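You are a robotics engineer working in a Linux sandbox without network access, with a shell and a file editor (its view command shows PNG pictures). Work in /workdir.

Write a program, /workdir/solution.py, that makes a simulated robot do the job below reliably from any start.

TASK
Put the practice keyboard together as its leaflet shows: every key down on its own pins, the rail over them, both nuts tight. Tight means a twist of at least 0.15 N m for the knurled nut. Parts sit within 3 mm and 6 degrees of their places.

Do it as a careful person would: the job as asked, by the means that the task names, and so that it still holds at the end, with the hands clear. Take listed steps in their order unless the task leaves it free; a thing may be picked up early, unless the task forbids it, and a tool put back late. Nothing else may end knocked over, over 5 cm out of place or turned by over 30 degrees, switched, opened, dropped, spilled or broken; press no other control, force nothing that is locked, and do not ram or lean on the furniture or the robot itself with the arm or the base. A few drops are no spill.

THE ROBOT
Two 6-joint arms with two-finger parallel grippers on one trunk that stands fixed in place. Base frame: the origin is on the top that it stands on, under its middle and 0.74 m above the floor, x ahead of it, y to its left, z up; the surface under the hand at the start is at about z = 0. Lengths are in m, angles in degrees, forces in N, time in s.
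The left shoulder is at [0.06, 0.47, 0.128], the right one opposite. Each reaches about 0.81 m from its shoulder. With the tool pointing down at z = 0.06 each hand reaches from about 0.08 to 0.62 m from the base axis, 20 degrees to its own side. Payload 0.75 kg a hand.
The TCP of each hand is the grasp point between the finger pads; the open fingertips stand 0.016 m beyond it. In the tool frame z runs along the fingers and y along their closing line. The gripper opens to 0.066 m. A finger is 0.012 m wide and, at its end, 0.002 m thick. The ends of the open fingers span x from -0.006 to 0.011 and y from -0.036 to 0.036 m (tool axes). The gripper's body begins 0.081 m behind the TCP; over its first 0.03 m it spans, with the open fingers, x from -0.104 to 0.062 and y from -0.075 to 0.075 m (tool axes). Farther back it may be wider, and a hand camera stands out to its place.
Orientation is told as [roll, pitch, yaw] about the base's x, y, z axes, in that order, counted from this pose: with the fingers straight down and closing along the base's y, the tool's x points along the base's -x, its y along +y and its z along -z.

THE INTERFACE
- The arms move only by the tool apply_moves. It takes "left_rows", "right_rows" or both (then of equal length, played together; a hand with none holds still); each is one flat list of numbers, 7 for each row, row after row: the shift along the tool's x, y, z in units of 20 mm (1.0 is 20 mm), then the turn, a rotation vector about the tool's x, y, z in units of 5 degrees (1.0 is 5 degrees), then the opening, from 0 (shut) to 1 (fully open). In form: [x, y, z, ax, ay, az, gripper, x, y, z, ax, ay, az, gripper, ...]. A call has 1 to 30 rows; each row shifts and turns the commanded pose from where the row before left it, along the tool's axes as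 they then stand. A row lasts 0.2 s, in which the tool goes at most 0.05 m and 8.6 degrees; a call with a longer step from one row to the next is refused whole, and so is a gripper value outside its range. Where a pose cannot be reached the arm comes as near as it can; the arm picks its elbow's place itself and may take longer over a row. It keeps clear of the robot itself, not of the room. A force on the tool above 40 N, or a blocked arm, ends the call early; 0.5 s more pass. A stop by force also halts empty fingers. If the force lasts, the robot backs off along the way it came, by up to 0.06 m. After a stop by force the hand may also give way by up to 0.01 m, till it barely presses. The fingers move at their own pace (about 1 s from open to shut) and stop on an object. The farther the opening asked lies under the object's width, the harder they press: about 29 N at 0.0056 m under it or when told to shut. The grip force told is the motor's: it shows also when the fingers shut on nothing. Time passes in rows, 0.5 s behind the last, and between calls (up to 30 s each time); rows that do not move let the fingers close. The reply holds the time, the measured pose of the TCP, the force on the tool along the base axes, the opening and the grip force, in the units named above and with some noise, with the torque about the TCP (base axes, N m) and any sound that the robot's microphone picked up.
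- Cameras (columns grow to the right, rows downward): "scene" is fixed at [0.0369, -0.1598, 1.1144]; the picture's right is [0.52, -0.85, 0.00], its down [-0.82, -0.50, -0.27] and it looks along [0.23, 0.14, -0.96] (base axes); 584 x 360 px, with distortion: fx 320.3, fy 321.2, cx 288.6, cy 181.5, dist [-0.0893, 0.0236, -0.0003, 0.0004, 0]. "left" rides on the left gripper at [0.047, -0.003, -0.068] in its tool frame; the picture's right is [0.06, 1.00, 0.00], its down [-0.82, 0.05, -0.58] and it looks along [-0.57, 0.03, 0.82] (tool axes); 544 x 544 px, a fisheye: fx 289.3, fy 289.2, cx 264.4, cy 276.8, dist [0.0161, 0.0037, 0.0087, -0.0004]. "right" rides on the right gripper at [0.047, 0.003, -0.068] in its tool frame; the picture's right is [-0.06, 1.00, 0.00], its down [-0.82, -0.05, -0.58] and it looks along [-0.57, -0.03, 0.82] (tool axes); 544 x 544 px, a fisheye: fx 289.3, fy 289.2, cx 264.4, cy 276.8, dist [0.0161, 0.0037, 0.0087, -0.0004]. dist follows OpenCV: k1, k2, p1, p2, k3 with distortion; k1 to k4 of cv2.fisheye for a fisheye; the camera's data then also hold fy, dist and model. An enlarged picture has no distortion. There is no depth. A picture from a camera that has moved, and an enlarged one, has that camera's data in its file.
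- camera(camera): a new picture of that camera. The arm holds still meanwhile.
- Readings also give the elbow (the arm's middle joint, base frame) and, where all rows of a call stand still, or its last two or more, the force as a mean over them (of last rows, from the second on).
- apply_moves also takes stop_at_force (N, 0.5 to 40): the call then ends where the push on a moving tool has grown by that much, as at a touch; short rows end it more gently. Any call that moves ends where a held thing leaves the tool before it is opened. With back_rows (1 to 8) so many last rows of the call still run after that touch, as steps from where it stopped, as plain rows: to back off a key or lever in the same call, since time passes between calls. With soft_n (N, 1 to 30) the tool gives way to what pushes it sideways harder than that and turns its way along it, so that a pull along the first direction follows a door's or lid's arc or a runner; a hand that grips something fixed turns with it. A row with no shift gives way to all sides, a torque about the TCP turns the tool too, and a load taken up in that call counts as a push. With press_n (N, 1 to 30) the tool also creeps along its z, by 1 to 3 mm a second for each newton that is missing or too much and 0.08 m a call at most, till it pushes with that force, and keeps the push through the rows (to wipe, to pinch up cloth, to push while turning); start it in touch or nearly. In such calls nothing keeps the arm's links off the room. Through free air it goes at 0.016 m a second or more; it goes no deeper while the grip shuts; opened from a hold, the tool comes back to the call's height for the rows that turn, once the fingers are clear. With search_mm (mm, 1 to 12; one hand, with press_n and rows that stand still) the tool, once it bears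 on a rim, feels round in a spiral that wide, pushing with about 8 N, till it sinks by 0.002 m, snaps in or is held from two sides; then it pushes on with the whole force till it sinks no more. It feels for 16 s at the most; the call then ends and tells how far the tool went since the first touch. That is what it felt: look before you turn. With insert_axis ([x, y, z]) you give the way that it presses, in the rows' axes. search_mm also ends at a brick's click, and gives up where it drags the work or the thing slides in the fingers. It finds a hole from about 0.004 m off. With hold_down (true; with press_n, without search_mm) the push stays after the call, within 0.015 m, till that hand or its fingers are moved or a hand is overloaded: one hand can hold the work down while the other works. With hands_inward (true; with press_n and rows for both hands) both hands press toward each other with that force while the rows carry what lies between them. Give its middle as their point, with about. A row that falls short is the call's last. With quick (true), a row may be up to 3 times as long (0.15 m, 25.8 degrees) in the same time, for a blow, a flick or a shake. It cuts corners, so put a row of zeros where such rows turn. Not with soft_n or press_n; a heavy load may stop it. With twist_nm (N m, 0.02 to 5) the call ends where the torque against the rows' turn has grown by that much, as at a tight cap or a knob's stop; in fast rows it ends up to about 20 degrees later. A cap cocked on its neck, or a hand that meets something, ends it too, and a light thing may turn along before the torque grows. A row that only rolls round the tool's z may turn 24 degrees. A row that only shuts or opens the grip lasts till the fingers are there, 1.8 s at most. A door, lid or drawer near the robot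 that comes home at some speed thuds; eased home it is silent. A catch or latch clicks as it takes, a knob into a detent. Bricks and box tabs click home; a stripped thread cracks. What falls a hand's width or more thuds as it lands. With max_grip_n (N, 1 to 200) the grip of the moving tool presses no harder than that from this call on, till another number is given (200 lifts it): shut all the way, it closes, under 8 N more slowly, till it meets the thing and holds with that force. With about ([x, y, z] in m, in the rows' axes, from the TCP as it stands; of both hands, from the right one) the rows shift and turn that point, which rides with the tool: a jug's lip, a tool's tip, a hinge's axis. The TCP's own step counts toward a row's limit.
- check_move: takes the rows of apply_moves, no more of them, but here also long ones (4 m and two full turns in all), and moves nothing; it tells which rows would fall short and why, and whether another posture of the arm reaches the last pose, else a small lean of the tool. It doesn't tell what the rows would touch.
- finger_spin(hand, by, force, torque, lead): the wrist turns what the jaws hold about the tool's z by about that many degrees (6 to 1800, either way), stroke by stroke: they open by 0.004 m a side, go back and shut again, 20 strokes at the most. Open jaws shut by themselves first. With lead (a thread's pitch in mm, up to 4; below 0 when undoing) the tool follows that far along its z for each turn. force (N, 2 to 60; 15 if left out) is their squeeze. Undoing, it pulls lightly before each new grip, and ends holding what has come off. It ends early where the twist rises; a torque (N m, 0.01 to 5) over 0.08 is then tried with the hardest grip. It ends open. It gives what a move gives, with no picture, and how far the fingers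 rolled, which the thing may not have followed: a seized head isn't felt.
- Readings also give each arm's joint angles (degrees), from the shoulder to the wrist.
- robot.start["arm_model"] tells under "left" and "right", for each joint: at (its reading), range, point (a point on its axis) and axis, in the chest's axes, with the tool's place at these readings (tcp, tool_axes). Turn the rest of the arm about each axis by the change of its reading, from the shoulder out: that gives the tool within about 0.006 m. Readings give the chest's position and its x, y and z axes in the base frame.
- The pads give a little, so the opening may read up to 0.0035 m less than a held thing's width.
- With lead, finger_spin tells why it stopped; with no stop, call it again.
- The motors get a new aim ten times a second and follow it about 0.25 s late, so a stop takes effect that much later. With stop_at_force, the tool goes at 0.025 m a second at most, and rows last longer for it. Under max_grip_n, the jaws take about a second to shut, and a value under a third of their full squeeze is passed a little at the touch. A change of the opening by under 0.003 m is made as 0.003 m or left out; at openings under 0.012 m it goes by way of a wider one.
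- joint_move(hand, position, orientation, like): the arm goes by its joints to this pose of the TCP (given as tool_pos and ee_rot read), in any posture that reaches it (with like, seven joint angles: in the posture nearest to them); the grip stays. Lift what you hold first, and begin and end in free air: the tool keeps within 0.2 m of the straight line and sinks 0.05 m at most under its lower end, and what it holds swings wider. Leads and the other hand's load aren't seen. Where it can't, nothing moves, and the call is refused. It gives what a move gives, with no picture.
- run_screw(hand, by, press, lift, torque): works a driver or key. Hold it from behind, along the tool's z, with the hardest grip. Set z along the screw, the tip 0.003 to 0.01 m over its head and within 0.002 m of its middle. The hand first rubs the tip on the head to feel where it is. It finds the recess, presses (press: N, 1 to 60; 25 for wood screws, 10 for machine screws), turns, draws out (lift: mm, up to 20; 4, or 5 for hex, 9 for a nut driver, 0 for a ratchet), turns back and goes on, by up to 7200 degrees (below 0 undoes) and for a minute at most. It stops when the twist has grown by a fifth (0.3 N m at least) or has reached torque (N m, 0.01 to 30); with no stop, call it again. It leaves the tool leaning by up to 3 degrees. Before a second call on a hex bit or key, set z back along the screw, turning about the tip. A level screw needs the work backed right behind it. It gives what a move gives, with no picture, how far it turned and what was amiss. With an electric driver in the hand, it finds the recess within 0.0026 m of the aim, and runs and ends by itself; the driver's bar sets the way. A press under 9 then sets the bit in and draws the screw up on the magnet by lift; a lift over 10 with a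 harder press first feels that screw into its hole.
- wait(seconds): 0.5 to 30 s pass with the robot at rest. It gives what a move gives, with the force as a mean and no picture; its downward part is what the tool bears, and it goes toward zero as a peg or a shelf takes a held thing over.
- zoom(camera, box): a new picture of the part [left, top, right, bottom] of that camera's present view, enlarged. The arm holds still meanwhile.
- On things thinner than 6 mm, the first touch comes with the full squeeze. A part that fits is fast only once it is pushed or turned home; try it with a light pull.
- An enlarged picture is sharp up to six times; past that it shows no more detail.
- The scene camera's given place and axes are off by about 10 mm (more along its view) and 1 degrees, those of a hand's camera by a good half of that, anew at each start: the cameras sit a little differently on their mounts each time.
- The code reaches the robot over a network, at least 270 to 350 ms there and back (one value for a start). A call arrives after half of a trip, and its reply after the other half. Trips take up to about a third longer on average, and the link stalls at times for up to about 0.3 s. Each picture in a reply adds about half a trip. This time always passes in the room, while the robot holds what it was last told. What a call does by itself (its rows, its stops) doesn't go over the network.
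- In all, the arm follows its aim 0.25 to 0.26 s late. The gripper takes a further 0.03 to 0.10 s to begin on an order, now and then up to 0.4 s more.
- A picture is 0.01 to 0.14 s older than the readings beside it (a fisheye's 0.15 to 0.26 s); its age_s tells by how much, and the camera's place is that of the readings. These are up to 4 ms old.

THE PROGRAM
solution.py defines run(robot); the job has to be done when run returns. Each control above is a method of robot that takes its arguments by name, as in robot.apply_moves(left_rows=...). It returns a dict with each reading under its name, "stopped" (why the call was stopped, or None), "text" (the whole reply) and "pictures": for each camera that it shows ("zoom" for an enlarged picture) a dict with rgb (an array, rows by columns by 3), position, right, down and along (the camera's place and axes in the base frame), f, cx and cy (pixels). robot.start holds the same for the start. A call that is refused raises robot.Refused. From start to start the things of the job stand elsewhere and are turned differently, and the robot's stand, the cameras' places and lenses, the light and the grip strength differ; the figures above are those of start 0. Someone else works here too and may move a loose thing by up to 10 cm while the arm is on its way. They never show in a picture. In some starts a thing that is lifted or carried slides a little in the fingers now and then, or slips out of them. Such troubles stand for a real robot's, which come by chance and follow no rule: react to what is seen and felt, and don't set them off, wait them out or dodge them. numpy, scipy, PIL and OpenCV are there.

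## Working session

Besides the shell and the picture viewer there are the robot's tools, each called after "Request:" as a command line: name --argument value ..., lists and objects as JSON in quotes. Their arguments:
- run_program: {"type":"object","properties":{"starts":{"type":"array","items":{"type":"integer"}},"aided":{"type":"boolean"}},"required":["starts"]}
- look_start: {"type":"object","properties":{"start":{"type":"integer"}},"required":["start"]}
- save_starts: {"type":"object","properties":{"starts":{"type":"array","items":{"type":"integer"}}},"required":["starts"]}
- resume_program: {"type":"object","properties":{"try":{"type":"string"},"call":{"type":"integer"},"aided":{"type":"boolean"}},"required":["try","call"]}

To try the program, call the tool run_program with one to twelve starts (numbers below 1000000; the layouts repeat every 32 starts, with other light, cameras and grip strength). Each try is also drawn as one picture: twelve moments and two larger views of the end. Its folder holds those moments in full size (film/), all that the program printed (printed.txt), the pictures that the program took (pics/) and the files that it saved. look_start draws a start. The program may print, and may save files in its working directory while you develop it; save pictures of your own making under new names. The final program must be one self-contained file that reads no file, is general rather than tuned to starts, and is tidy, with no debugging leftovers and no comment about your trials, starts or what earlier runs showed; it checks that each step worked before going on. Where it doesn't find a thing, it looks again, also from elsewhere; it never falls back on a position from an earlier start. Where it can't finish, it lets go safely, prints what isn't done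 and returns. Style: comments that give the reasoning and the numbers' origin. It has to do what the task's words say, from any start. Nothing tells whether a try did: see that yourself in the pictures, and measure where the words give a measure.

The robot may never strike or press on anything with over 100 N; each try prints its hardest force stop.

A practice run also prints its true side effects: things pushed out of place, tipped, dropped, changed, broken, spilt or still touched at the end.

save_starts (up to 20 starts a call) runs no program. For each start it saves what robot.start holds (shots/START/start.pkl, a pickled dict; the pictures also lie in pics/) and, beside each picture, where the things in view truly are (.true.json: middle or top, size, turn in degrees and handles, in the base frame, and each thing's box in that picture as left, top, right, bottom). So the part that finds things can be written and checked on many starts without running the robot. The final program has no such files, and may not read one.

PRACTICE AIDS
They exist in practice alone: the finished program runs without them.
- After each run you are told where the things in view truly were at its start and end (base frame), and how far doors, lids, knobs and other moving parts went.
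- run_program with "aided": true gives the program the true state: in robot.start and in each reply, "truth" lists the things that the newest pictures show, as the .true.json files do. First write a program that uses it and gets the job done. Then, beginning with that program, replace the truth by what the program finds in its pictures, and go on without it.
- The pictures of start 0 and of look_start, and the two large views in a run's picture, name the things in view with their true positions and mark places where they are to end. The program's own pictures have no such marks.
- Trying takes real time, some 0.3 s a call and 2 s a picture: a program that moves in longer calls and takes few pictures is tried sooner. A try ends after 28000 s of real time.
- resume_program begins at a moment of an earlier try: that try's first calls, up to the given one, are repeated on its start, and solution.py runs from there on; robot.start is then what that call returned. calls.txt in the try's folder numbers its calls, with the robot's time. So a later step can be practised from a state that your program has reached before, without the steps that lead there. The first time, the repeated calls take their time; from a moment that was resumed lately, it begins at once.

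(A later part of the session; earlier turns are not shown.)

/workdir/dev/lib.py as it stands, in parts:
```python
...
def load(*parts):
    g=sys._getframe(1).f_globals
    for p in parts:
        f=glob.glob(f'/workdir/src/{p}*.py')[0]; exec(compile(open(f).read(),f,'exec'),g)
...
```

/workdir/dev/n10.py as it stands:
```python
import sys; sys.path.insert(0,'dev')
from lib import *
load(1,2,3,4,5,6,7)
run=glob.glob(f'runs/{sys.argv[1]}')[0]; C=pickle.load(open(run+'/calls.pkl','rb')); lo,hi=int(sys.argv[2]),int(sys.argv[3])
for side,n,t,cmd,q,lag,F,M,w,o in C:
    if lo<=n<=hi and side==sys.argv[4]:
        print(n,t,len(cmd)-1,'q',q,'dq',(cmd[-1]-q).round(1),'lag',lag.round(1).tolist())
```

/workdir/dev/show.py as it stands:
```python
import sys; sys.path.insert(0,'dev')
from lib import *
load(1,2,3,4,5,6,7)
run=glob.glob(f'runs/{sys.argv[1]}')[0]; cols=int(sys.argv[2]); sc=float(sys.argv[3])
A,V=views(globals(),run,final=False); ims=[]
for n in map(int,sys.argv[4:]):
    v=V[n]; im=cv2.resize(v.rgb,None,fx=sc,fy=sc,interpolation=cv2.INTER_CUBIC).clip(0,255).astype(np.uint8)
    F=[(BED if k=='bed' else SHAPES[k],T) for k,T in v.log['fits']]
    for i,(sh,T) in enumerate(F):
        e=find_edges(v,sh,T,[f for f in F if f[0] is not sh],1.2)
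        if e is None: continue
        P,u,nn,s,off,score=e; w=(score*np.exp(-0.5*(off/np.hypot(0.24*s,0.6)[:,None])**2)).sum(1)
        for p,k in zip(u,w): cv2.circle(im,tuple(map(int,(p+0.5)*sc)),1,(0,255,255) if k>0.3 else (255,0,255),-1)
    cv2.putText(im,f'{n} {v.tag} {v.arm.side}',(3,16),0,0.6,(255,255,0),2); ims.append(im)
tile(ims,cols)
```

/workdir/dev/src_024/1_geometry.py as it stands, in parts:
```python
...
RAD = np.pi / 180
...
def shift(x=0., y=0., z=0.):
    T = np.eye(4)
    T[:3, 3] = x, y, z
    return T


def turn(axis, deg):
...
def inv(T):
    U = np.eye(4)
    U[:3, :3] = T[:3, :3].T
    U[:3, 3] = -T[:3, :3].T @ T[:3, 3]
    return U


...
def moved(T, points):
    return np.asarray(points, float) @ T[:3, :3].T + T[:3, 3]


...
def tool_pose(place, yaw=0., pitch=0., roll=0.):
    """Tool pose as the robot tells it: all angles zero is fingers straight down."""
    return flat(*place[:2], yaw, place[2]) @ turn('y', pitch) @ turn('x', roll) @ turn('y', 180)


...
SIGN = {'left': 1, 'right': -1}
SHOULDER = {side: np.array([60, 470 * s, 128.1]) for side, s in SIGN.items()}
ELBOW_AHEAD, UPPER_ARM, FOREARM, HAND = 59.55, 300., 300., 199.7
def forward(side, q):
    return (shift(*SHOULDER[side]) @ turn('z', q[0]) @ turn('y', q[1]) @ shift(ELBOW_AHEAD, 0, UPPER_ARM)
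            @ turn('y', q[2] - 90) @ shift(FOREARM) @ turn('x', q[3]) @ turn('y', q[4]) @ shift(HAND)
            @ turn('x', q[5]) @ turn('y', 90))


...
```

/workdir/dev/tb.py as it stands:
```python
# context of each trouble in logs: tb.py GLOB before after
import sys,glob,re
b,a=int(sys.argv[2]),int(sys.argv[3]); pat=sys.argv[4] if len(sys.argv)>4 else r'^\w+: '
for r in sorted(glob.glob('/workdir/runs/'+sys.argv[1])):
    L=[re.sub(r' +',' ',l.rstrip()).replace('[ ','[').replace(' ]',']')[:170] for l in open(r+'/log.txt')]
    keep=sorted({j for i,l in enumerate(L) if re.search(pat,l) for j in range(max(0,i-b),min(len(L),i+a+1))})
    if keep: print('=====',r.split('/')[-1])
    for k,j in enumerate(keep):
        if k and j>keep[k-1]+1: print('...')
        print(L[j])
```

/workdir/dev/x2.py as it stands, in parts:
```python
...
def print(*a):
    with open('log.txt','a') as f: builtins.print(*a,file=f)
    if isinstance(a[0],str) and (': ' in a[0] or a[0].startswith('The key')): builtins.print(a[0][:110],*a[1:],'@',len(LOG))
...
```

```bash
cd /workdir; grep -n -E "twist|stroke|grip |tighten" runs/027_start157/log.txt | cut -c1-200 | sed 's/the torque grew by the amount asked; the commanded pose is now the measured one//' | tail -22; python3 dev/n10.py 027_start157 192 195 right | cut -c1-110 | tail -32;  python3 dev/n10.py 027_start157 192 195 left | cut -c1-110 | tail -32; grep -n -i -E "joint_move" runs/027_start146/calls.txt | cut -c1-300; sed -n 600,602p runs/027_start146/calls.txt | cut -c1-300
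```

```text
353:   stroke 1503.9 q6 159 None [0.04, -0.16, 0.05] [-0.06  0.37  5.12] ([0.215, -0.149, 0.069], 0, 109.0)
355:   grip 22.0 [-0.2  -0.44  0.68] ([0.215, -0.149, 0.069], 0, 109.0)
356:   stroke 1529.9 q6 155 stopped in row 16 (right hand):  [-0.1, 0.09, -0.28] [ 0.12 -0.12  4.61] ([0.215, -0.149, 0.0
358:   grip 22.4 [-0.12 -0.39 -0.02] ([0.215, -0.149, 0.068], 0, 158.0)
359:   twist [0.   0.32 0.36 0.35]
360:   stroke 1556.1 q6 -152 None [-0.24, 0.13, 0.35] [-0.28  0.23  6.02] ([0.215, -0.149, 0.068], 0, 154.0)
381:tighten right 46 -1.0 t 1629.2
383:   grip 22.0 [-0.45  0.9  -0.46] ([0.215, -0.149, 0.068], 0, 154.0)
384:   stroke 1665.1 q6 155 None [-0.17, 0.25, 0.06] [-0.39 -0.86  5.48] ([0.215, -0.149, 0.068], 0, 154.0)
386:   grip 22.0 [-2.01  0.69  0.93] ([0.215, -0.149, 0.068], 0, 154.0)
387:   stroke 1703.7 q6 155 None [-0.18, 0.16, 0.01] [-0.05 -2.23  3.87] ([0.215, -0.149, 0.068], 0, 154.0)
389:   grip 22.0 [-1.59  0.92  0.21] ([0.215, -0.149, 0.068], 0, 154.0)
390:   stroke 1725.0 q6 155 None [0.02, -0.05, 0.03] [-0.51 -1.93  4.57] ([0.215, -0.149, 0.068], 0, 154.0)
392:   grip 22.2 [-2.83  0.94  2.83] ([0.215, -0.149, 0.068], 0, 154.0)
393:   stroke 1764.9 q6 155 None [-0.27, 0.15, 0.01] [-0.47 -3.4   2.28] ([0.215, -0.149, 0.068], 0, 154.0)
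395:   grip 22.2 [-4.41  0.93  6.05] ([0.215, -0.149, 0.068], 0, 154.0)
396:   stroke 1811.1 q6 155 None [0.09, 0.12, 0.03] [-4.48 -7.57 -0.04] ([0.215, -0.152, 0.068], 0, 155.0)
398:   grip 22.0 [-2.84  0.62  6.31] ([0.215, -0.152, 0.068], 0, 155.0)
399:   stroke 1856.6 q6 140 stopped in row 16 (right hand):  [-0.16, -0.06, -0.16] [-0.25 -3.3  -0.33] ([0.215, -0.152, 0
401:   grip 23.4 [0.71 1.   0.3 ] ([0.215, -0.152, 0.068], 0, 156.0)
402:   twist [0.   0.3  0.25 0.27 0.2  0.01 0.03 0.05 0.13 0.15 0.15 0.25 0.29]
403:   stroke 1886.8 q6 -137 None [-0.02, 0.03, 0.29] [3.81 0.32 6.  ] ([0.215, -0.153, 0.068], 0, 156.0)
192 1824.0 6 q [  74.31   46.19   46.88   -1.39   88.63 -159.36] dq [-0.1  0.7 -3.2 -0.2  1.3 -0.3] lag [[-0.1
192 1826.1 6 q [  74.19   46.19   46.61   -1.31   88.55 -159.38] dq [ 0.   0.9 -2.9 -0.2  1.4 -0.3] lag [[-0.1
192 1828.2 6 q [  74.22   46.54   46.49   -1.46   88.48 -159.24] dq [-0.   0.8 -2.8 -0.1  1.4 -0.4] lag [[-0.1
192 1830.2 6 q [  74.19   46.64   46.34   -1.37   88.5  -159.27] dq [ 0.   0.7 -2.6 -0.2  1.4 -0.4] lag [[-0.1
192 1832.3 6 q [  74.2    46.76   46.65   -1.35   88.38 -159.26] dq [ 0.   0.6 -3.  -0.2  1.5 -0.4] lag [[-0.1
192 1834.4 6 q [  74.18   46.57   45.85   -1.34   88.83 -159.29] dq [ 0.  -1.1 -2.1 -0.2  1.1 -0.4] lag [[-0.1
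192 1836.5 6 q [  74.18   46.37   46.4    -1.22   88.54 -159.38] dq [ 0.   1.  -2.7 -0.3  1.4 -0.3] lag [[-0.1
192 1838.5 6 q [  74.2    46.92   45.36   -1.33   89.29 -159.38] dq [-0.   0.4 -1.7 -0.2  0.6 -0.3] lag [[-0.1
192 1839.8 1 q [  74.22   46.79   45.91   -1.09   88.67 -159.55] dq [-0.   0.6 -2.2 -0.5  1.3 -0.1] lag [[-0.1
192 1856.6 46 q [ 74.19  46.77  45.94  -1.3   88.68 139.83] dq [ 0.   0.6 -2.2 -0.2  1.3 15.5] lag [[-0.1, -1.
192 1857.8 1 q [ 74.39  46.72  46.06  -1.34  88.45 138.84] dq [-0.2  0.1 -0.1  0.   0.2  1. ] lag [[-0.1, -1.2
192 1859.7 5 q [ 74.36  46.75  40.86  -1.27  93.54 138.69] dq [-0.2 -1.3 -0.5 -0.   0.1  1.1] lag [[-0.1, -1.2
192 1864.9 16 q [  74.37   47.24   41.48   -1.3    93.48 -162.41] dq [-0.  -0.5 -0.6  0.   0.1 -0.3] lag [[-0.
193 1868.1 6 q [  74.38   46.97   43.94   -1.41   90.16 -159.12] dq [-0.  -1.6 -0.1  0.1 -0.5 -0.4] lag [[-0.1
193 1870.2 6 q [  74.35   46.94   43.83   -1.28   89.82 -159.65] dq [ 0.  -1.7  0.4  0.  -0.5  0.2] lag [[-0.1
193 1872.2 6 q [  74.38   46.92   44.45   -1.49   89.21 -158.79] dq [-0.  -1.9  0.2  0.2 -0.3 -0.6] lag [[-0.1
193 1873.7 1 q [  74.22   46.58   45.14   -1.34   88.68 -159.15] dq [ 0.1 -1.5 -0.5  0.1  0.2 -0.3] lag [[-0.1
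193 1874.8 1 q [  74.25   46.62   45.01   -1.44   88.81 -159.11] dq [ 0.1 -1.6 -0.3  0.2  0.1  1.7] lag [[-0.1
193 1876.0 1 q [  74.21   46.6    45.1    -1.37   88.65 -157.35] dq [ 0.1 -1.6 -0.4  0.1  0.3  1.9] lag [[-0.1
193 1877.1 1 q [  74.23   46.45   45.36   -1.44   88.41 -155.43] dq [ 0.1 -1.4 -0.7  0.2  0.5  2. ] lag [[-0.1
193 1878.1 1 q [  74.2    46.38   45.47   -1.39   88.3  -152.76] dq [ 0.2 -1.3 -0.8  0.1  0.6  1.3] lag [[-0.1
193 1879.2 1 q [  74.18   46.53   45.18   -1.46   88.56 -149.77] dq [ 0.2 -1.5 -0.5  0.2  0.4  0.3] lag [[-0.1
193 1880.2 1 q [  74.19   46.5    45.24   -1.51   88.5  -147.86] dq [ 0.2 -1.5 -0.6  0.2  0.4  0.4] lag [[-0.1
193 1881.3 1 q [  74.12   46.51   45.21   -1.41   88.5  -146.13] dq [ 0.2 -1.5 -0.5  0.1  0.4  0.7] lag [[-0.1
193 1882.4 1 q [  74.12   46.42   45.34   -1.46   88.43 -144.33] dq [ 0.2 -1.4 -0.7  0.2  0.5  0.9] lag [[-0.1
193 1883.5 1 q [  74.1    46.45   45.28   -1.52   88.42 -142.45] dq [ 0.3 -1.4 -0.6  0.2  0.5  1. ] lag [[-0.1
193 1884.7 1 q [  74.08   46.39   45.43   -1.5    88.23 -140.87] dq [ 0.3 -1.4 -0.8  0.2  0.7  1.4] lag [[-0.1
193 1885.8 1 q [  74.08   46.39   45.45   -1.56   88.21 -138.76] dq [ 0.3 -1.3 -0.8  0.3  0.7  1.3] lag [[-0.1
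193 1886.8 1 q [  74.03   46.42   45.39   -1.49   88.2  -137.32] dq [ 0.3 -1.4 -0.7  0.2  0.7  1.9] lag [[-0.1
193 1888.1 1 q [  74.29   46.4    44.72   -1.49   89.51 -135.48] dq [ 0.1 -1.4 -0.   0.2 -0.6  0. ] lag [[-0.1
193 1890.4 7 q [  74.32   49.51   31.47   -1.37  100.92 -135.42] dq [ 0.  -0.8 -0.2  0.1 -0.1 -0. ] lag [[-0.1
194 1899.6 33 q [ -0.11 -26.   121.15  -1.6   85.85   0.1 ] dq [ 0.2  0.1 -0.8 -0.   0.2  0.6] lag [[-0.1, -1.
580:580 1337.0 s joint_move
609:609 1388.3 s joint_move
771:771 1778.1 s joint_move
600 1368.9 s apply_moves
601 1369.9 s apply_moves
602 1371.0 s apply_moves
```

```bash
cd /workdir; python3 dev/n10.py 027_start157 187 191 right | awk '{print}' | cut -c1-175 | awk '$3!=6 || (NR%4==0)' | sed 's/  */ /g'; grep -n joint_move runs/027_start157/calls.txt
```

```text
187 1654.1 1 q [ 73.92 48.13 42.09 -1.69 90.4 -159.68] dq [-0. -0.1 -1.3 0.1 0.5 -0.1] lag [[-0.1, -1.6, -0.9, -0.2, 0.5, -0.4], [-0.1, -0.3, -1.2, -0.1, 0.4, -0.
187 1665.1 46 q [ 73.95 47.76 42.97 -1.51 89.67 155.15] dq [-0.1 0.2 -2.1 -0.1 1.2 0. ] lag [[-0.1, -1.6, -0.9, -0.2, 0.5, -0.4], [-0.1, -0.3, -1.2, -0.1, 0.4, -0.1]]
187 1666.8 1 q [ 73.97 47.68 43.42 -1.51 89.31 155.18] dq [-0.1 0.3 -2.6 -0.1 1.6 -0. ] lag [[-0.1, -1.6, -0.9, -0.2, 0.5, -0.4], [-0.1, -0.3, -1.2, -0.1, 0.4, -0.1]]
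187 1671.1 17 q [ 73.95 48.11 43.06 -1.77 89.81 -159.74] dq [-0.1 -0.1 -2.2 0.1 1.1 -0.5] lag [[-0.1, -1.6, -0.9, -0.2, 0.5, -0.4], [-0.1, -0.3, -1.2, -0.1, 0.4, -0
188 1676.4 6 q [ 73.87 48.05 43.24 -1.33 89.73 -159.82] dq [ 0. -0.1 -2.4 -0.3 1.3 -0.4] lag [[-0.1, -1.6, -0.9, -0.2, 0.7, -0.4], [-0.1, -0.3, -1.2, -0.1, 0.4, -0.
188 1684.8 6 q [ 73.89 48.15 41.77 -1.64 91.13 -159.33] dq [-0. -0.2 -1. 0. 0.1 -0.5] lag [[-0.1, -1.6, -0.9, -0.2, 1.0, -0.4], [-0.1, -0.3, -1.2, -0.1, 0.4, -0.
188 1692.8 1 q [ 73.9 48.16 42.31 -1.42 90.59 -159.61] dq [-0.1 -0.2 -1.5 -0.1 0.6 -0.2] lag [[-0.1, -1.6, -0.9, -0.2, 1.0, -0.4], [-0.1, -0.3, -1.2, -0.1, 0.4, -0.
188 1703.7 46 q [ 73.84 47.97 42.89 -1.41 90.02 154.84] dq [ 0. -0. -2.1 -0.1 1.1 0.4] lag [[-0.1, -1.6, -0.9, -0.2, 1.0, -0.4], [-0.1, -0.3, -1.2, -0.1, 0.4, -0.1]]
188 1705.4 1 q [ 73.85 47.92 43.19 -1.41 89.77 154.86] dq [-0. 0. -2.4 -0.1 1.4 0.4] lag [[-0.1, -1.6, -0.9, -0.2, 1.0, -0.4], [-0.1, -0.3, -1.2, -0.1, 0.4, -0.1]]
188 1709.7 17 q [ 73.76 47.88 43.25 -1.49 90.04 -160.23] dq [ 0.1 0.1 -2.5 -0.1 1.1 -0.3] lag [[-0.1, -1.6, -0.9, -0.2, 1.0, -0.4], [-0.1, -0.3, -1.2, -0.1, 0.4, -0
189 1712.8 6 q [ 73.86 48.02 42.34 -1.4 90.48 -159.64] dq [-0. 0.1 -1.7 -0.1 0.8 -0.3] lag [[-0.1, -1.6, -0.9, -0.2, 1.0, -0.4], [-0.1, -0.3, -1.2, -0.1, 0.4, -0.
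189 1714.1 1 q [ 73.85 47.92 42.61 -1.34 90.17 -159.75] dq [-0. 0.1 -2. -0.2 1.1 -0.1] lag [[-0.1, -1.6, -0.9, -0.2, 0.9, -0.4], [-0.1, -0.2, -1.2, -0.1, 0.4, -0.
189 1725.0 46 q [ 73.9 48.12 42.48 -1.41 90.29 154.8 ] dq [-0.1 -0. -1.9 -0.1 1. 0.3] lag [[-0.1, -1.6, -0.9, -0.2, 0.9, -0.4], [-0.1, -0.2, -1.2, -0.1, 0.4, -0.1]]
189 1726.3 1 q [ 73.84 48. 42.62 -1.54 90.32 155.13] dq [-0. 0.1 -2. -0. 1. -0. ] lag [[-0.1, -1.6, -0.9, -0.2, 0.9, -0.4], [-0.1, -0.2, -1.2, -0.1, 0.4, -0.1]]
189 1730.6 17 q [ 73.75 48.12 42.59 -1.39 90.44 -159.86] dq [ 0.1 -0. -2. -0.2 0.9 -0.4] lag [[-0.1, -1.6, -0.9, -0.2, 0.9, -0.4], [-0.1, -0.2, -1.2, -0.1, 0.4, -0
190 1740.0 6 q [ 74.02 48.04 42.82 -1.48 90.33 -159.59] dq [-0.1 0.1 -2. -0.1 0.9 -0.2] lag [[-0.0, -1.6, -0.9, -0.2, 1.0, -0.4], [-0.1, -0.2, -1.2, -0.1, 0.4, -0.
190 1748.3 6 q [ 73.92 48.07 43.32 -1.41 89.98 -159.67] dq [-0.1 0. -2.5 -0.1 1.3 -0.1] lag [[-0.1, -1.6, -0.9, -0.2, 1.0, -0.4], [-0.1, -0.2, -1.2, -0.1, 0.4, -0.
190 1753.9 1 q [ 73.89 48.08 42.81 -1.35 90.35 -159.61] dq [-0.1 0. -2. -0.2 0.9 -0.2] lag [[-0.1, -1.6, -0.9, -0.2, 1.0, -0.4], [-0.1, -0.2, -1.2, -0.1, 0.4, -0.
190 1764.9 46 q [ 73.82 47.89 43.35 -1.31 89.92 155.02] dq [-0. 0.2 -2.5 -0.2 1.4 0.2] lag [[-0.1, -1.6, -0.9, -0.2, 1.0, -0.4], [-0.1, -0.2, -1.2, -0.1, 0.4, -0.1]]
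190 1766.5 1 q [ 73.83 47.82 43.81 -1.31 89.53 155.05] dq [-0.1 0.3 -3. -0.2 1.7 0.2] lag [[-0.1, -1.6, -0.9, -0.2, 1.0, -0.4], [-0.1, -0.2, -1.2, -0.1, 0.4, -0.1]]
190 1770.8 17 q [ 73.67 48.04 42.55 -1.26 90.61 -159.94] dq [ 0.1 0.1 -1.7 -0.3 0.7 -0.4] lag [[-0.1, -1.6, -0.9, -0.2, 1.0, -0.4], [-0.1, -0.2, -1.2, -0.1, 0.4, -0
191 1776.1 6 q [ 74.09 48.04 43.28 -1.31 90.02 -159.51] dq [-0.2 -0.1 -2.2 -0.2 1.1 -0.3] lag [[-0.0, -1.6, -0.9, -0.2, 1.0, -0.4], [-0.1, -0.2, -1.2, -0.1, 0.4, -0.
191 1784.3 6 q [ 74.02 47.96 43.81 -1.4 89.92 -159.57] dq [-0.1 -0. -2.7 -0.1 1.2 -0.2] lag [[-0.0, -1.6, -0.9, -0.2, 1.0, -0.4], [-0.1, -0.2, -1.2, -0.1, 0.4, -0.
191 1792.7 6 q [ 73.89 47.88 43.94 -1.44 89.77 -159.7 ] dq [ 0. 0. -2.8 -0.1 1.4 -0.1] lag [[-0.1, -1.6, -0.9, -0.2, 1.0, -0.4], [-0.1, -0.2, -1.2, -0.1, 0.4, -0.
191 1794.2 1 q [ 74.02 47.86 43.86 -1.43 89.89 -159.37] dq [-0.1 0.1 -2.7 -0.1 1.2 -0.4] lag [[-0.1, -1.6, -0.9, -0.2, 1.0, -0.4], [-0.1, -0.2, -1.2, -0.1, 0.4, -0.
191 1811.1 46 q [ 74.06 47.54 44.46 -1.09 90.36 155.17] dq [-0.2 0.4 -3.3 -0.5 0.8 0.3] lag [[-0.1, -1.6, -0.9, -0.2, 1.0, -0.4], [-0.1, -0.2, -1.2, -0.1, 0.4, -0.1]]
191 1812.4 1 q [ 74.05 47.65 44.22 -1.35 89.93 155.96] dq [-0.1 0.3 -3.1 -0.2 1.2 -0.5] lag [[-0.1, -1.6, -0.9, -0.2, 1.0, -0.4], [-0.1, -0.2, -1.2, -0.1, 0.4, -0.1]]
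191 1816.7 17 q [ 73.93 47.61 43.8 -1.41 90.21 -158.67] dq [-0. 0.3 -2.7 -0.1 0.9 -0.8] lag [[-0.1, -1.6, -0.9, -0.2, 1.0, -0.4], [-0.1, -0.2, -1.2, -0.1, 0.4, -0
637:637 1534.2 s joint_move
762:762 1860.8 s joint_move
```

```bash
cd /workdir; python3 dev/n10.py 027_start157 176 186 right | sed 's/lag.*//;s/  */ /g' | awk '$2>1500' | cut -c1-120 | head -48; sed -n 636,650p runs/027_start157/calls.txt | cut -c1-100 | tr '\n' ';'
```

```text
176 1503.9 46 q [ 64.58 6.11 111.4 -1.62 62.91 159.41] dq [-0.5 -0.4 -0.2 0.1 1.3 0. ] 
176 1506.0 1 q [ 64.59 6.08 111.43 -1.73 62.87 159.48] dq [-0.5 -0.4 -0.3 0.2 1.3 -0. ] 
176 1510.2 17 q [ 64.15 6.26 111.51 -1.54 62.84 -155.44] dq [-0.1 -0.5 -0.3 -0. 1.3 -0.7] 
177 1513.0 6 q [ 64.33 6.16 111.11 -1.68 63.3 -155.21] dq [-0.3 -0.4 0.1 0.1 0.9 -0.4] 
177 1515.0 6 q [ 64.07 5.97 111.34 -1.08 63.24 -155.44] dq [-0. -0.2 -0.1 -0.4 0.9 -0.1] 
177 1517.1 6 q [ 64.53 5.93 111.48 -1.67 62.94 -154.9 ] dq [-0.4 -0.2 -0.2 0.1 1.1 -0.6] 
177 1518.3 1 q [ 64.6 5.92 111.6 -1.62 62.7 -154.94] dq [-0.5 -0.2 -0.4 0. 1.4 -0.5] 
177 1529.9 46 q [ 64.52 6.16 111.43 -1.64 62.94 155.47] dq [-0.4 -0.4 -0.2 0. 1.1 4.3] 
177 1531.2 1 q [ 64.48 6.14 111.46 -1.67 62.88 153.44] dq [ 0. 0. -0. 0. 0.1 2. ] 
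177 1533.1 5 q [ 64.49 3.03 108.84 -1.64 68.04 153.29] dq [ 0. -0.5 -0.6 -0. 0.2 2.2] 
177 1538.3 16 q [ 64.59 3.41 108.88 -1.66 68.2 -154.69] dq [-0.1 -0.4 -0. 0. -0.2 -0.5] 
178 1541.0 6 q [ 64.09 5.87 111.33 -1.16 64.15 -155.3 ] dq [-0.1 -0. -0.2 -0.3 0. 0.1] 
178 1543.0 6 q [ 64.39 6.3 110.87 -1.55 64.13 -155.02] dq [-0.3 -0.4 0.2 0.1 -0.3 -0.1] 
178 1545.1 6 q [ 64.19 5.79 111.28 -1.63 63.59 -155.18] dq [-0.1 0. -0.1 0.1 -0.2 0. ] 
178 1547.2 6 q [ 64.29 6.17 110.94 -1.59 63.87 -154.9 ] dq [-0.2 -0.2 0.2 0. -0.6 -0.3] 
178 1549.3 6 q [ 64.12 6.1 111.34 -1.59 63.32 -155.06] dq [ 0. -0.2 -0. 0. -0.3 -0.1] 
178 1551.4 6 q [ 64.44 6. 111.15 -1.68 63.42 -155. ] dq [-0.3 -0.1 0.1 0.1 -0.5 -0.2] 
178 1552.9 1 q [ 64.57 6.05 111.28 -1.63 63.11 -155.29] dq [-0.4 -0.1 -0. 0.1 -0.2 0.1] 
178 1554.0 1 q [ 64.57 6.05 111.28 -1.63 63.11 -155.19] dq [-0.4 -0.1 -0. 0.1 -0.2 2. ] 
178 1555.0 1 q [ 64.53 5.99 111.35 -1.56 63. -153.75] dq [-0.4 -0.1 -0.1 -0. -0.1 2.6] 
178 1556.1 1 q [ 64.53 6.02 111.32 -1.55 63.05 -151.96] dq [-0.4 -0.1 -0.1 -0. -0.1 2.8] 
178 1557.4 1 q [ 64.23 6.06 111.36 -1.59 62.95 -149.24] dq [-0.1 -0.1 -0.1 0. -0. 0.1] 
178 1559.6 7 q [ 64.16 2.45 106.12 -1.45 72.24 -149.29] dq [ 0. -1.3 -1. -0.1 0.5 0.1] 
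179 1571.5 43 q [34.31 14.84 96.34 -1.74 69.44 34.73] dq [-0.2 -0.4 0.4 0.2 -0.6 -0. ] 
180 1574.2 6 q [ 34.21 18.59 101.46 -1.71 60.6 34.86] dq [ 0.1 -0.1 -0. 0.2 -0.5 -0. ] 
181 1576.8 6 q [ 34.18 19.07 101.94 -1.31 59.64 34.75] dq [-0. -0.1 -0.2 -0.2 -0.3 0.1] 
181 1579.0 6 q [ 34.39 19.51 101.23 -1.38 59.83 34.69] dq [-0.2 -0.5 0.3 -0.1 -0.4 0.2] 
181 1581.1 6 q [ 34.28 21.13 103.03 -1.43 56.42 34.78] dq [-0.1 -0.3 -0. -0. -0.3 0. ] 
181 1582.5 1 q [ 34.23 21.23 103.07 -1.36 56.35 34.59] dq [-0. -0.4 -0.1 -0.1 -0.2 0.2] 
181 1584.8 7 q [ 34.23 17.33 100.15 -1.34 63.95 34.83] dq [-0. -1.6 -1. -0.1 0.4 -0. ] 
182 1596.5 46 q [ 73.68 48.85 33.13 -1.54 98.79 -159.85] dq [-0.1 0. -1.9 0.1 0.8 -0.3] 
183 1599.8 6 q [ 73.77 49.25 37.86 -1.54 93.91 -159.23] dq [ 0.1 -2.1 -0.2 0.1 -0.2 -0.1] 
184 1603.3 6 q [ 73.93 48.65 38.19 -1.59 93.76 -159.37] dq [-0.1 -1.8 -0.4 0.1 -0.2 0.1] 
184 1605.3 6 q [ 73.84 49. 37.59 -1.41 93.94 -159.45] dq [ 0. -2.2 0. -0.1 -0.3 0.1] 
184 1607.4 6 q [ 74.1 48.51 39.33 -1.81 92.75 -159.27] dq [-0.2 -1.7 -1.6 0.1 0.9 -0.3] 
184 1609.5 6 q [ 73.95 48.56 37.42 -1.46 94.13 -159.55] dq [-0.1 -1.7 -0.1 -0.2 -0.1 -0.1] 
184 1611.6 6 q [ 73.92 50.19 37.9 -1.63 94.11 -159.6 ] dq [-0. -0.6 -0.5 0. -0.1 -0. ] 
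184 1613.1 3 q [ 73.92 50.1 38.22 -1.67 93.8 -159.69] dq [-0. -0. -0.8 0. 0.2 0.1] 
184 1624.1 46 q [ 73.94 50.36 38.1 -1.56 93.9 154.76] dq [-0. -0.3 -0.7 -0.1 0.1 0.4] 
185 1626.9 1 q [ 73.96 50.08 38.84 -1.6 93.32 154.79] dq [-0.1 -0. -1.4 -0. 0.7 0.4] 
185 1629.2 7 q [ 73.94 54.51 20.66 -1.6 107.2 154.99] dq [-0. -0.5 -0.5 -0. 0.2 0.2] 
186 1647.4 68 q [ 73.82 48.27 37.78 -1.62 94.77 -159.3 ] dq [ 0.1 -1.4 -1.5 0.1 0.6 -0.5] 
636 1533.1 s apply_moves;637 1534.2 s joint_move;638 1538.3 s apply_moves;639 1538.6 s camera;640 1541.0 s apply_moves;641 1543.0 s apply_moves;642 1545.1 s apply_moves;643 1547.2 s apply_moves;644 1549.3 s apply_moves;645 1551.4 s apply_moves;646 1552.9 s apply_moves;647 1554.0 s apply_moves;648 1555.0 s apply_moves;649 1556.1 s apply_moves;650 1557.4 s apply_moves;
```

```bash
cd /workdir; cat > dev/n11.py <<'E'
import sys; sys.path.insert(0,'dev')
from lib import *
load(1,2,3,4,5,6,7)
np.set_printoptions(precision=1,suppress=True,linewidth=200)
for run in sorted(glob.glob('runs/'+sys.argv[1])):
    C=pickle.load(open(run+'/calls.pkl','rb'))
    for s in SIGN:
        L=[c for c in C if c[0]==s]; T0=forward(s,L[0][3][0].astype(float))
        e0=Rotation.from_matrix((T0@turn('y',180))[:3,:3]).as_rotvec()/RAD
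        L=[c for c in L if c[1]<150 and len(c[3])>8][:40]
        E=np.array([Rotation.from_matrix(forward(s,c[3][-1].astype(float))[:3,:3]@forward(s,c[4])[:3,:3].T).as_rotvec()/RAD for c in L])
        P=np.array([(forward(s,c[3][-1].astype(float))-forward(s,c[4]))[:3,3] for c in L])
        print(run[5:],s[0],'start',T0[:3,3],e0,'mean err',np.median(E,0),np.median(P,0),len(L))
E
python3 dev/n11.py '027*'; python3 dev/n11.py '023_start10[0-4]'
```

```text
027_start130 l start [396.6 469.6 295.3] [ 0.1  0.8 -0.1] mean err [-0.8  0.2 -0. ] [-1.7 -0.6  3.4] 27
027_start130 r start [ 315.2 -425.3  301.6] [-0.1  0.6 -0.3] mean err [ 0.4  0.1 -0. ] [-1.2  0.2  0.8] 40
027_start146 l start [395.3 469.7 203.6] [ 0.2  0.7 -0.2] mean err [-0.4  0.4 -0.2] [-1.6 -0.4  1.8] 37
027_start146 r start [ 305.8 -285.5  321.1] [-0.5  0.6  0.1] mean err [-0.   0.2  0.1] [-1.8 -0.8  0.4] 40
027_start157 l start [339.8  92.5 223.8] [ 0.8  0.6 -0.3] mean err [0.5 0.3 0.1] [-0.2 -0.5 -1.7] 37
027_start157 r start [ 286.6 -207.1  307.3] [-0.4  0.5  0.3] mean err [-0.1  0.1  0. ] [ 0.2 -1.3  0.3] 40
023_start100 l start [339.3  94.8 223.2] [ 0.8  0.5 -0.2] mean err [0.3 0.1 0. ] [-0.2  1.1 -1.7] 37
023_start100 r start [ 341.  -240.1  224.5] [-0.6  0.7  0.3] mean err [-0.1  0.3 -0. ] [-0.8  0.3  0.3] 40
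023_start101 l start [351.   39.2 223.8] [ 0.9  0.6 -0.2] mean err [0.4 0.2 0. ] [ 0.4 -1.1 -1.4] 40
023_start101 r start [ 278.6 -217.7  320. ] [-0.6  0.5  0.2] mean err [-0.1  0.   0. ] [ 0.  -0.3  0.1] 40
023_start102 l start [289.2  -3.8 224.1] [ 0.6  0.2 -0.1] mean err [ 0.7  0.1 -0. ] [ 1.1  1.9 -3. ] 39
023_start102 r start [ 330.  -313.4  281. ] [-0.2  0.6  0.2] mean err [0.2 0.1 0. ] [-0.6  0.5  1.7] 26
023_start103 l start [288.4   8.8 223.5] [ 0.9  0.4 -0.3] mean err [ 0.  -0.2 -0. ] [ 0.6 -0.7  1.9] 40
023_start103 r start [ 317.5 -383.1  250.4] [-0.3  0.6  0.1] mean err [0.1 0.2 0.1] [-1.2  0.5  0.1] 40
023_start104 l start [350.5  37.1 222.1] [ 0.9  0.6 -0.3] mean err [0.5 0.2 0.1] [ 0.7 -0.2 -2. ] 40
023_start104 r start [ 298.7 -188.1  255.7] [-0.7  0.5  0.2] mean err [-0.3  0.1 -0.1] [-0.9 -0.7  0. ] 40
```

```bash
cd /workdir; cat > dev/n12.py <<'E'
import sys; sys.path.insert(0,'dev')
from lib import *
load(1,2,3,4,5,6,7)
np.set_printoptions(precision=1,suppress=True,linewidth=200)
for run in sorted(glob.glob('runs/'+sys.argv[1])):
    C=pickle.load(open(run+'/calls.pkl','rb'))
    for s in SIGN:
        L=[c for c in C if c[0]==s]; T0=forward(s,L[0][3][0].astype(float)); G=T0@inv(tool_pose(T0[:3,3]))
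        out={}; k=0
        for a,c in zip(L,L[1:]):
            k+=abs(a[3][-1]-c[3][0]).max()>1e-3
            A,B=forward(s,c[3][-1].astype(float)),forward(s,c[4])
            if np.linalg.norm(B[:3,3]-(280,470*SIGN[s],200))<35:
                if k==0: A=inv(G)@A if len(sys.argv)>2 else A
                out.setdefault(k,[]).append(np.r_[(A-B)[:3,3],Rotation.from_matrix(A[:3,:3]@B[:3,:3].T).as_rotvec()/RAD])
        print(run[5:],s[0],*['%d:%s'%(k,np.median(v,0)) for k,v in out.items()])
E
python3 dev/n12.py '02[37]_start1[0345]*' | sed 's/  */ /g' | cut -c1-170; echo; python3 dev/n12.py '02[37]_start1[0345]*' 1 | sed 's/  */ /g' | cut -c1-60
```

```text
023_start100 l 0:[ 2.5 0.4 2.8 1. -0.3 -0.1]
023_start100 r 0:[ 0.8 0.5 2.7 -0.7 -0.2 0.1]
023_start101 l 0:[ 3.5 -1.1 3.9 1.2 -0.1 0. ] 4:[ 1.2 0.7 4.4 0. -1.1 -0.1]
023_start101 r 0:[-0.1 -1.4 2.7 -0.7 -0.1 0. ]
023_start102 l 0:[ 1.4 1. 5.7 1.2 -0.2 0. ]
023_start102 r 0:[-0.9 -1.7 0.2 -0.2 0.1 0.3] 2:[ 0.2 -0.1 2.5 0.1 -0.9 -0.4]
023_start103 l 0:[-0.5 0.6 2.4 1.2 -0.2 0. ] 2:[ 4.3 1.8 4.8 -0.1 -0.7 -0.2]
023_start103 r 0:[ 1.2 0.6 1.2 -0.2 0. -0.1] 2:[ 1. 0.9 5.8 0. -1.2 -0.2]
023_start104 l 0:[ 3.4 -0. 2.9 1.2 -0.1 0.2]
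023_start104 r 0:[ 0.3 -1.6 3. -0.8 -0.4 0. ] 2:[ 3.4 -0.4 4.1 0. -0.8 -0.1]
023_start105 l 0:[ 2. -0.5 3.1 0.9 0.1 0.2]
023_start105 r 0:[ 2. -0.9 2.3 -0.4 -0.5 0.1]
023_start107 l 0:[ 1.2 -2. -1.6 0. 0.2 0.2]
023_start107 r 0:[ 1.2 -0.9 2.6 -0.4 -0.2 -0.2] 2:[ 1.6 0.5 6.9 -0. -1.4 0. ] 6:[ 0.3 0.3 2.2 0.1 -0.6 0.1]
023_start108 l 0:[ 2.1 0.8 5. 1. -0.2 -0.1]
023_start108 r 0:[ 0.9 -0.3 2.6 -0.4 -0.8 0. ]
027_start130 l 0:[ 0.7 0.4 2.1 -0.1 0.3 0.1] 2:[ 3.3 0.8 4.9 -0. -1.2 -0. ]
027_start130 r 0:[-1.4 -0.2 2.2 0. -0.5 0. ] 2:[ 1. -4.1 3.7 0.1 -0.9 -0.2] 6:[ 0.9 0.2 7.4 0. -1.1 -0.3]
027_start146 l 0:[ 2.8 0.6 1.3 -0.2 0.2 -0.3] 4:[ 0.6 0. -1.2 0.1 -0.4 -0. ]
027_start146 r 0:[-1. -0.5 3.3 -0.6 -0.7 0.1] 2:[ 2.3 -1.1 6.1 0.2 -1.3 -0.2]
027_start157 l 0:[ 3.4 -0.3 2.4 0.9 -0.2 0.3]
027_start157 r 0:[ 2.7 -2.9 8.5 -0.7 -0.8 -0.1] 4:[ 2.7 0.9 4. -0. -0.6 -0.3]

023_start100 l 0:[ 1.3 -0. -2.9 0.2 -0.8 0.1]
023_start100 r 0:[-0.1 1. -0.3 -0.1 -0.9 -0.2]
023_start101 l 0:[ 2.3 -1.7 -3.4 0.3 -0.7 0.2] 4:[ 1.2 0.7 4
023_start101 r 0:[ 0.1 -0.2 -0. -0.1 -0.6 -0.2]
023_start102 l 0:[ 0.6 0.7 0.5 0.6 -0.4 0.1]
023_start102 r 0:[-0.7 -1.3 -0.8 -0. -0.5 0.1] 2:[ 0.2 -0.1 
023_start103 l 0:[-2.7 0.2 -4.9 0.3 -0.6 0.4] 2:[ 4.3 1.8 4.
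023_start103 r 0:[ 1.6 0.9 0.4 0.1 -0.6 -0.2] 2:[ 1. 0.9 5.8
023_start104 l 0:[ 1.4 -0.8 -4.6 0.3 -0.7 0.5]
023_start104 r 0:[-0.2 -0.8 -0.7 -0.1 -0.9 -0.2] 2:[ 3.4 -0.
023_start105 l 0:[ 0.6 -1. -4.4 0. -0.5 0.4]
023_start105 r 0:[ 1.4 0.1 -0.1 0.1 -0.9 -0.3]
023_start107 l 0:[ 1.3 -2.1 -3.1 -0.2 -0.6 0.2]
023_start107 r 0:[ 2.4 -0.1 1.5 0. -0.8 -0.2] 2:[ 1.6 0.5 6.
023_start108 l 0:[ 0.6 0.4 -2.4 0.1 -0.6 0.1]
023_start108 r 0:[ 0.9 0.7 0.6 0.1 -1.2 -0.2]
027_start130 l 0:[ 2. 0. 0.4 -0.3 -0.5 0.2] 2:[ 3.3 0.8 4.9 
027_start130 r 0:[-0.2 -0.2 1.8 0.1 -1.1 0.3] 2:[ 1. -4.1 3.
027_start146 l 0:[ 2.9 0.2 -0.1 -0.4 -0.5 -0.1] 4:[ 0.6 0. -
027_start146 r 0:[-0.1 0.6 1.4 -0.1 -1.3 -0. ] 2:[ 2.3 -1.1 
027_start157 l 0:[ 1.6 -0.9 -3.4 0.1 -0.8 0.6]
027_start157 r 0:[ 2.2 -2.1 6.5 -0.3 -1.3 -0.4] 4:[ 2.7 0.9 
```

```bash
cd /workdir; cat > dev/n13.py <<'E'
import sys; sys.path.insert(0,'dev')
from lib import *
load(1,2,3,4,5,6,7)
np.set_printoptions(precision=2,suppress=True,linewidth=200)
D=[]
for ri,run in enumerate(sorted(glob.glob('runs/'+sys.argv[1]))):
    try: C=pickle.load(open(run+'/calls.pkl','rb'))
    except Exception: continue
    for s in SIGN:
        L=[c for c in C if c[0]==s]; k=int(len(sys.argv)>2)
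        for a,c in zip(L,L[1:]):
            k+=abs(a[3][-1]-c[3][0]).max()>1e-3
            cmd=c[3].astype(float); q=c[4]; T=forward(s,q)
            if k%2==0 and k>0 or len(sys.argv)>2:
              if len(cmd)>6 and T[2,3]>95 and abs(cmd[-1]-q).max()<6 and len(cmd)!=47:
                run_=cmd[-1]-cmd[-5]; mono=(np.diff(cmd[-5:],axis=0)*np.sign(run_)>=0).all(0)
                D.append((ri*2+(s=='left'),s,q,cmd[-1]-q,np.where(mono&(abs(run_)>0.15)&(abs(q-a[4])>1),np.sign(run_),0)))
print(len(D))
def feats(s,q):
    # height derivatives of elbow, wrist, tool, camera per degree
    def pts(q):
        A=shift(*SHOULDER[s])@turn('z',q[0])@turn('y',q[1])@shift(ELBOW_AHEAD,0,UPPER_ARM); T=forward(s,q)
        return np.array([A[2,3],moved(T,[0,0,-HAND])[2],T[2,3],moved(T,[50,0,0])[2]-T[2,3]])
    return np.array([pts(q+e)-pts(q) for e in np.eye(6)])
F=np.array([feats(d[1],d[2]) for d in D]); Y=np.array([d[3] for d in D]); W=np.array([d[4] for d in D]); R=np.array([d[0] for d in D]); Q=np.array([d[2] for d in D])
for j in range(6):
    ok=W[:,j]!=0
    for name,X in (('const',np.c_[np.ones(len(D)),W[:,j]]),('tool',np.c_[np.ones(len(D)),W[:,j],F[:,j,2]]),('wr+tool',np.c_[np.ones(len(D)),W[:,j],F[:,j,1:3]]),('all',np.c_[np.ones(len(D)),W[:,j],F[:,j]]),('all+fr',np.c_[np.ones(len(D)),W[:,j],F[:,j],W[:,j]*abs(F[:,j,2])])):
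        X=X.round(6); w=np.ones(ok.sum())
        for _ in range(5):
            b=np.linalg.lstsq(X[ok]*w[:,None],Y[ok,j]*w,rcond=1e-6)[0]; r=Y[ok,j]-X[ok]@b; w=1/np.sqrt(1+(r/0.4)**2)
        print(j,name,ok.sum(),b,'mad sd %.2f'%(1.48*np.median(abs(r))),'95%% %.2f'%np.percentile(abs(r),95))
    if j in(1,2,4): print('   by elbow',[(lo,np.median(r[(Q[ok,2]>=lo)&(Q[ok,2]<hi)]).round(2).item()) for lo,hi in((20,40),(40,50),(50,70),(70,100),(100,150))])
E
python3 dev/n13.py '02[1-7]*' 2>/dev/null
```

```text
389
0 const 6 [-0.32  0.48] mad sd 0.12 95% 0.14
0 tool 6 [-0.32  0.48  0.  ] mad sd 0.12 95% 0.14
0 wr+tool 6 [-0.32  0.48  0.    0.  ] mad sd 0.12 95% 0.14
0 all 6 [-0.32  0.48  0.    0.    0.    0.  ] mad sd 0.12 95% 0.14
0 all+fr 6 [-0.32  0.48  0.    0.    0.    0.    0.  ] mad sd 0.12 95% 0.14
1 const 79 [-0.94  0.68] mad sd 0.29 95% 1.02
1 tool 79 [-0.03  0.68  0.13] mad sd 0.19 95% 0.65
1 wr+tool 79 [0.08 0.68 0.12 0.02] mad sd 0.18 95% 0.66
1 all 79 [ 1.36  0.67 -0.3   0.39  0.03  0.01] mad sd 0.18 95% 0.66
1 all+fr 79 [ 2.27  0.22 -0.45  0.54  0.05  0.02  0.06] mad sd 0.15 95% 0.86
   by elbow [(20, 0.08), (40, nan), (50, -0.48), (70, 0.06), (100, -0.04)]
2 const 93 [-0.41  0.43] mad sd 0.33 95% 1.40
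2 tool 93 [0.22 0.4  0.12] mad sd 0.32 95% 1.36
2 wr+tool 93 [-1.52  0.41 -0.37  0.14] mad sd 0.31 95% 1.31
2 all 93 [-1.26  0.43  0.   -0.29  0.11 -0.09] mad sd 0.28 95% 1.29
2 all+fr 93 [-0.98  0.21 -0.   -0.2   0.08 -0.09  0.04] mad sd 0.27 95% 1.30
   by elbow [(20, -0.04), (40, -1.69), (50, 0.07), (70, 0.03), (100, -0.05)]
3 const 4 [0.06 0.06] mad sd 0.43 95% 0.56
3 tool 4 [ 0.06  0.06 -0.06] mad sd 0.37 95% 0.56
3 wr+tool 4 [ 0.06  0.06  0.   -0.06] mad sd 0.37 95% 0.56
3 all 4 [ 0.14  0.14  0.    0.    0.85 -2.58] mad sd 0.14 95% 0.71
3 all+fr 4 [-14.51 -14.51   0.     0.   -11.77  21.47  21.86] mad sd 0.00 95% 0.00
4 const 92 [-0.    0.21] mad sd 0.24 95% 0.69
4 tool 92 [-0.    0.21 -0.  ] mad sd 0.24 95% 0.69
4 wr+tool 92 [-0.    0.21  0.   -0.  ] mad sd 0.24 95% 0.69
4 all 92 [-0.01  0.22 -0.    0.    0.    0.05] mad sd 0.24 95% 0.65
4 all+fr 92 [-0.    0.21  0.    0.    0.02  0.06  0.09] mad sd 0.25 95% 0.64
   by elbow [(20, 0.07), (40, 1.25), (50, -0.21), (70, -0.07), (100, 0.06)]
5 const 16 [-0.13  0.22] mad sd 0.22 95% 0.53
5 tool 16 [-0.13  0.22  0.  ] mad sd 0.22 95% 0.53
5 wr+tool 16 [-0.13  0.22  0.    0.  ] mad sd 0.22 95% 0.53
5 all 16 [-0.14  0.2   0.    0.    0.    0.34] mad sd 0.23 95% 0.39
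5 all+fr 16 [-0.14  0.2   0.    0.    0.    0.34  0.  ] mad sd 0.23 95% 0.39
```

```bash
cd /workdir; python3 dev/tb.py '027_start130' 12 0 'turned too far' | head -14 | cut -c1-120;  python3 dev/tb.py '027_start130' 9 0 'turned too far' | tail -11 | head -5| cut -c1-120; python3 dev/n1.py 027_start130 178 178 | head -4 | cut -c1-200; python3 dev/n1.py 027_start130 183 183 | head -4 | cut -c1-200; python3 dev/show.py 027_start130 4 0.9 101 102 103 104 158 159 177 182
```

```text
===== 027_start130
 down 0.2 -1.0 0.4
 width 9.9 10
 held 101 0.82 3 [-0.23 1.2 1.14 0.42 -0.09 0.15]
 held 102 0.62 3 [0.02 -0.18 0.44 -0.09 -0.09 0.03]
 bed 102 ['0.69'] [0.47 -0.22 -0.6 -0.56 0.21 -0.23]
 held 103 0.58 3 [-0.38 -3.73 -2.74 -9.35 -0.13 0.33]
 bed 103 ['0.72'] [0.19 0.13 -0.35 -0.51 0.17 -0.02]
 settled [-0.02 0.37 27.83] ([0.344, -0.131, 0.073], 11, -89.0)
 held 104 0.61 7 [0.41 -12.95 -10.56 -30. 0.34 0.35]
 bed 104 ['0.66'] [-0.25 0.28 -0.31 -0.46 0.15 0.02]
 off [-0.48 -14.03 6.44 -29.84 0.75 0.24] [-5.1, -2.7, 11.1] ([0.341, -0.131, 0.069], 19, -90.0)
 RETRY False
sharp: it has turned too far in the fingers
...
 held 158 0.66 3 [-0.07 -0.07 0.14 -0. -0.16 0.11]
 bed 158 ['0.66'] [0.31 -0.2 0.45 -0.38 0.06 -0.11]
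 held 159 0.70 3 [0.11 -2.48 2.16 -0.47 -0.01 0.1]
 bed 159 ['0.63'] [-0.29 -0.03 0.29 -0.36 0.04 0.21]
178 1332.8 6 at [129.8  60.   25.1] cmd-at [ 1.2  0.1 10.9] dq [ 0.  -1.8  1.1 -0.3 -0.8  0.4] F [0.2, 4.2, 1.6] w35.4
178 1334.8 6 at [127.9  60.2  25.7] cmd-at [ 1.2  0.2 11.6] dq [ 0.  -2.   1.3 -0.3 -1.  -0.1] F [0.1, 6.2, 1.3] w35.4
178 1336.9 6 at [127.1  61.6  27. ] cmd-at [ 2.  -1.  11.4] dq [-0.1 -2.1  1.6 -0.3 -1.1  0.2] F [0.0, 4.3, 0.9] w35.4
178 1338.9 6 at [127.3  62.1  13.6] cmd-at [-0.7 -1.3  5.5] dq [ 0.2 -1.4  1.4 -0.4 -0.9  0.2] F [0.9, 1.3, 1.8] w35.4
183 1401.4 6 at [129.3  60.8  27. ] cmd-at [ 2.1 -1.3 12.9] dq [-0.2 -2.3  1.7 -0.1 -1.   0. ] F [-0.3, 4.8, 0.5] w35.4
183 1403.5 6 at [128.3  59.4  27.4] cmd-at [ 2.2  0.  13.2] dq [-0.1 -2.4  1.8 -0.2 -1.4  0.2] F [-0.3, 2.6, -0.6] w35.4
183 1405.5 6 at [129.   59.3  25.1] cmd-at [ 1.5  0.5 16. ] dq [-0.1 -2.5  1.4 -0.1 -1.  -0.4] F [1.5, 7.5, -0.2] w35.4
183 1407.6 6 at [128.1  60.4  26.5] cmd-at [ 1.7 -0.1 16.1] dq [-0.1 -2.5  1.5 -0.2 -0.9  0.3] F [1.4, 9.1, 0.5] w35.4
```

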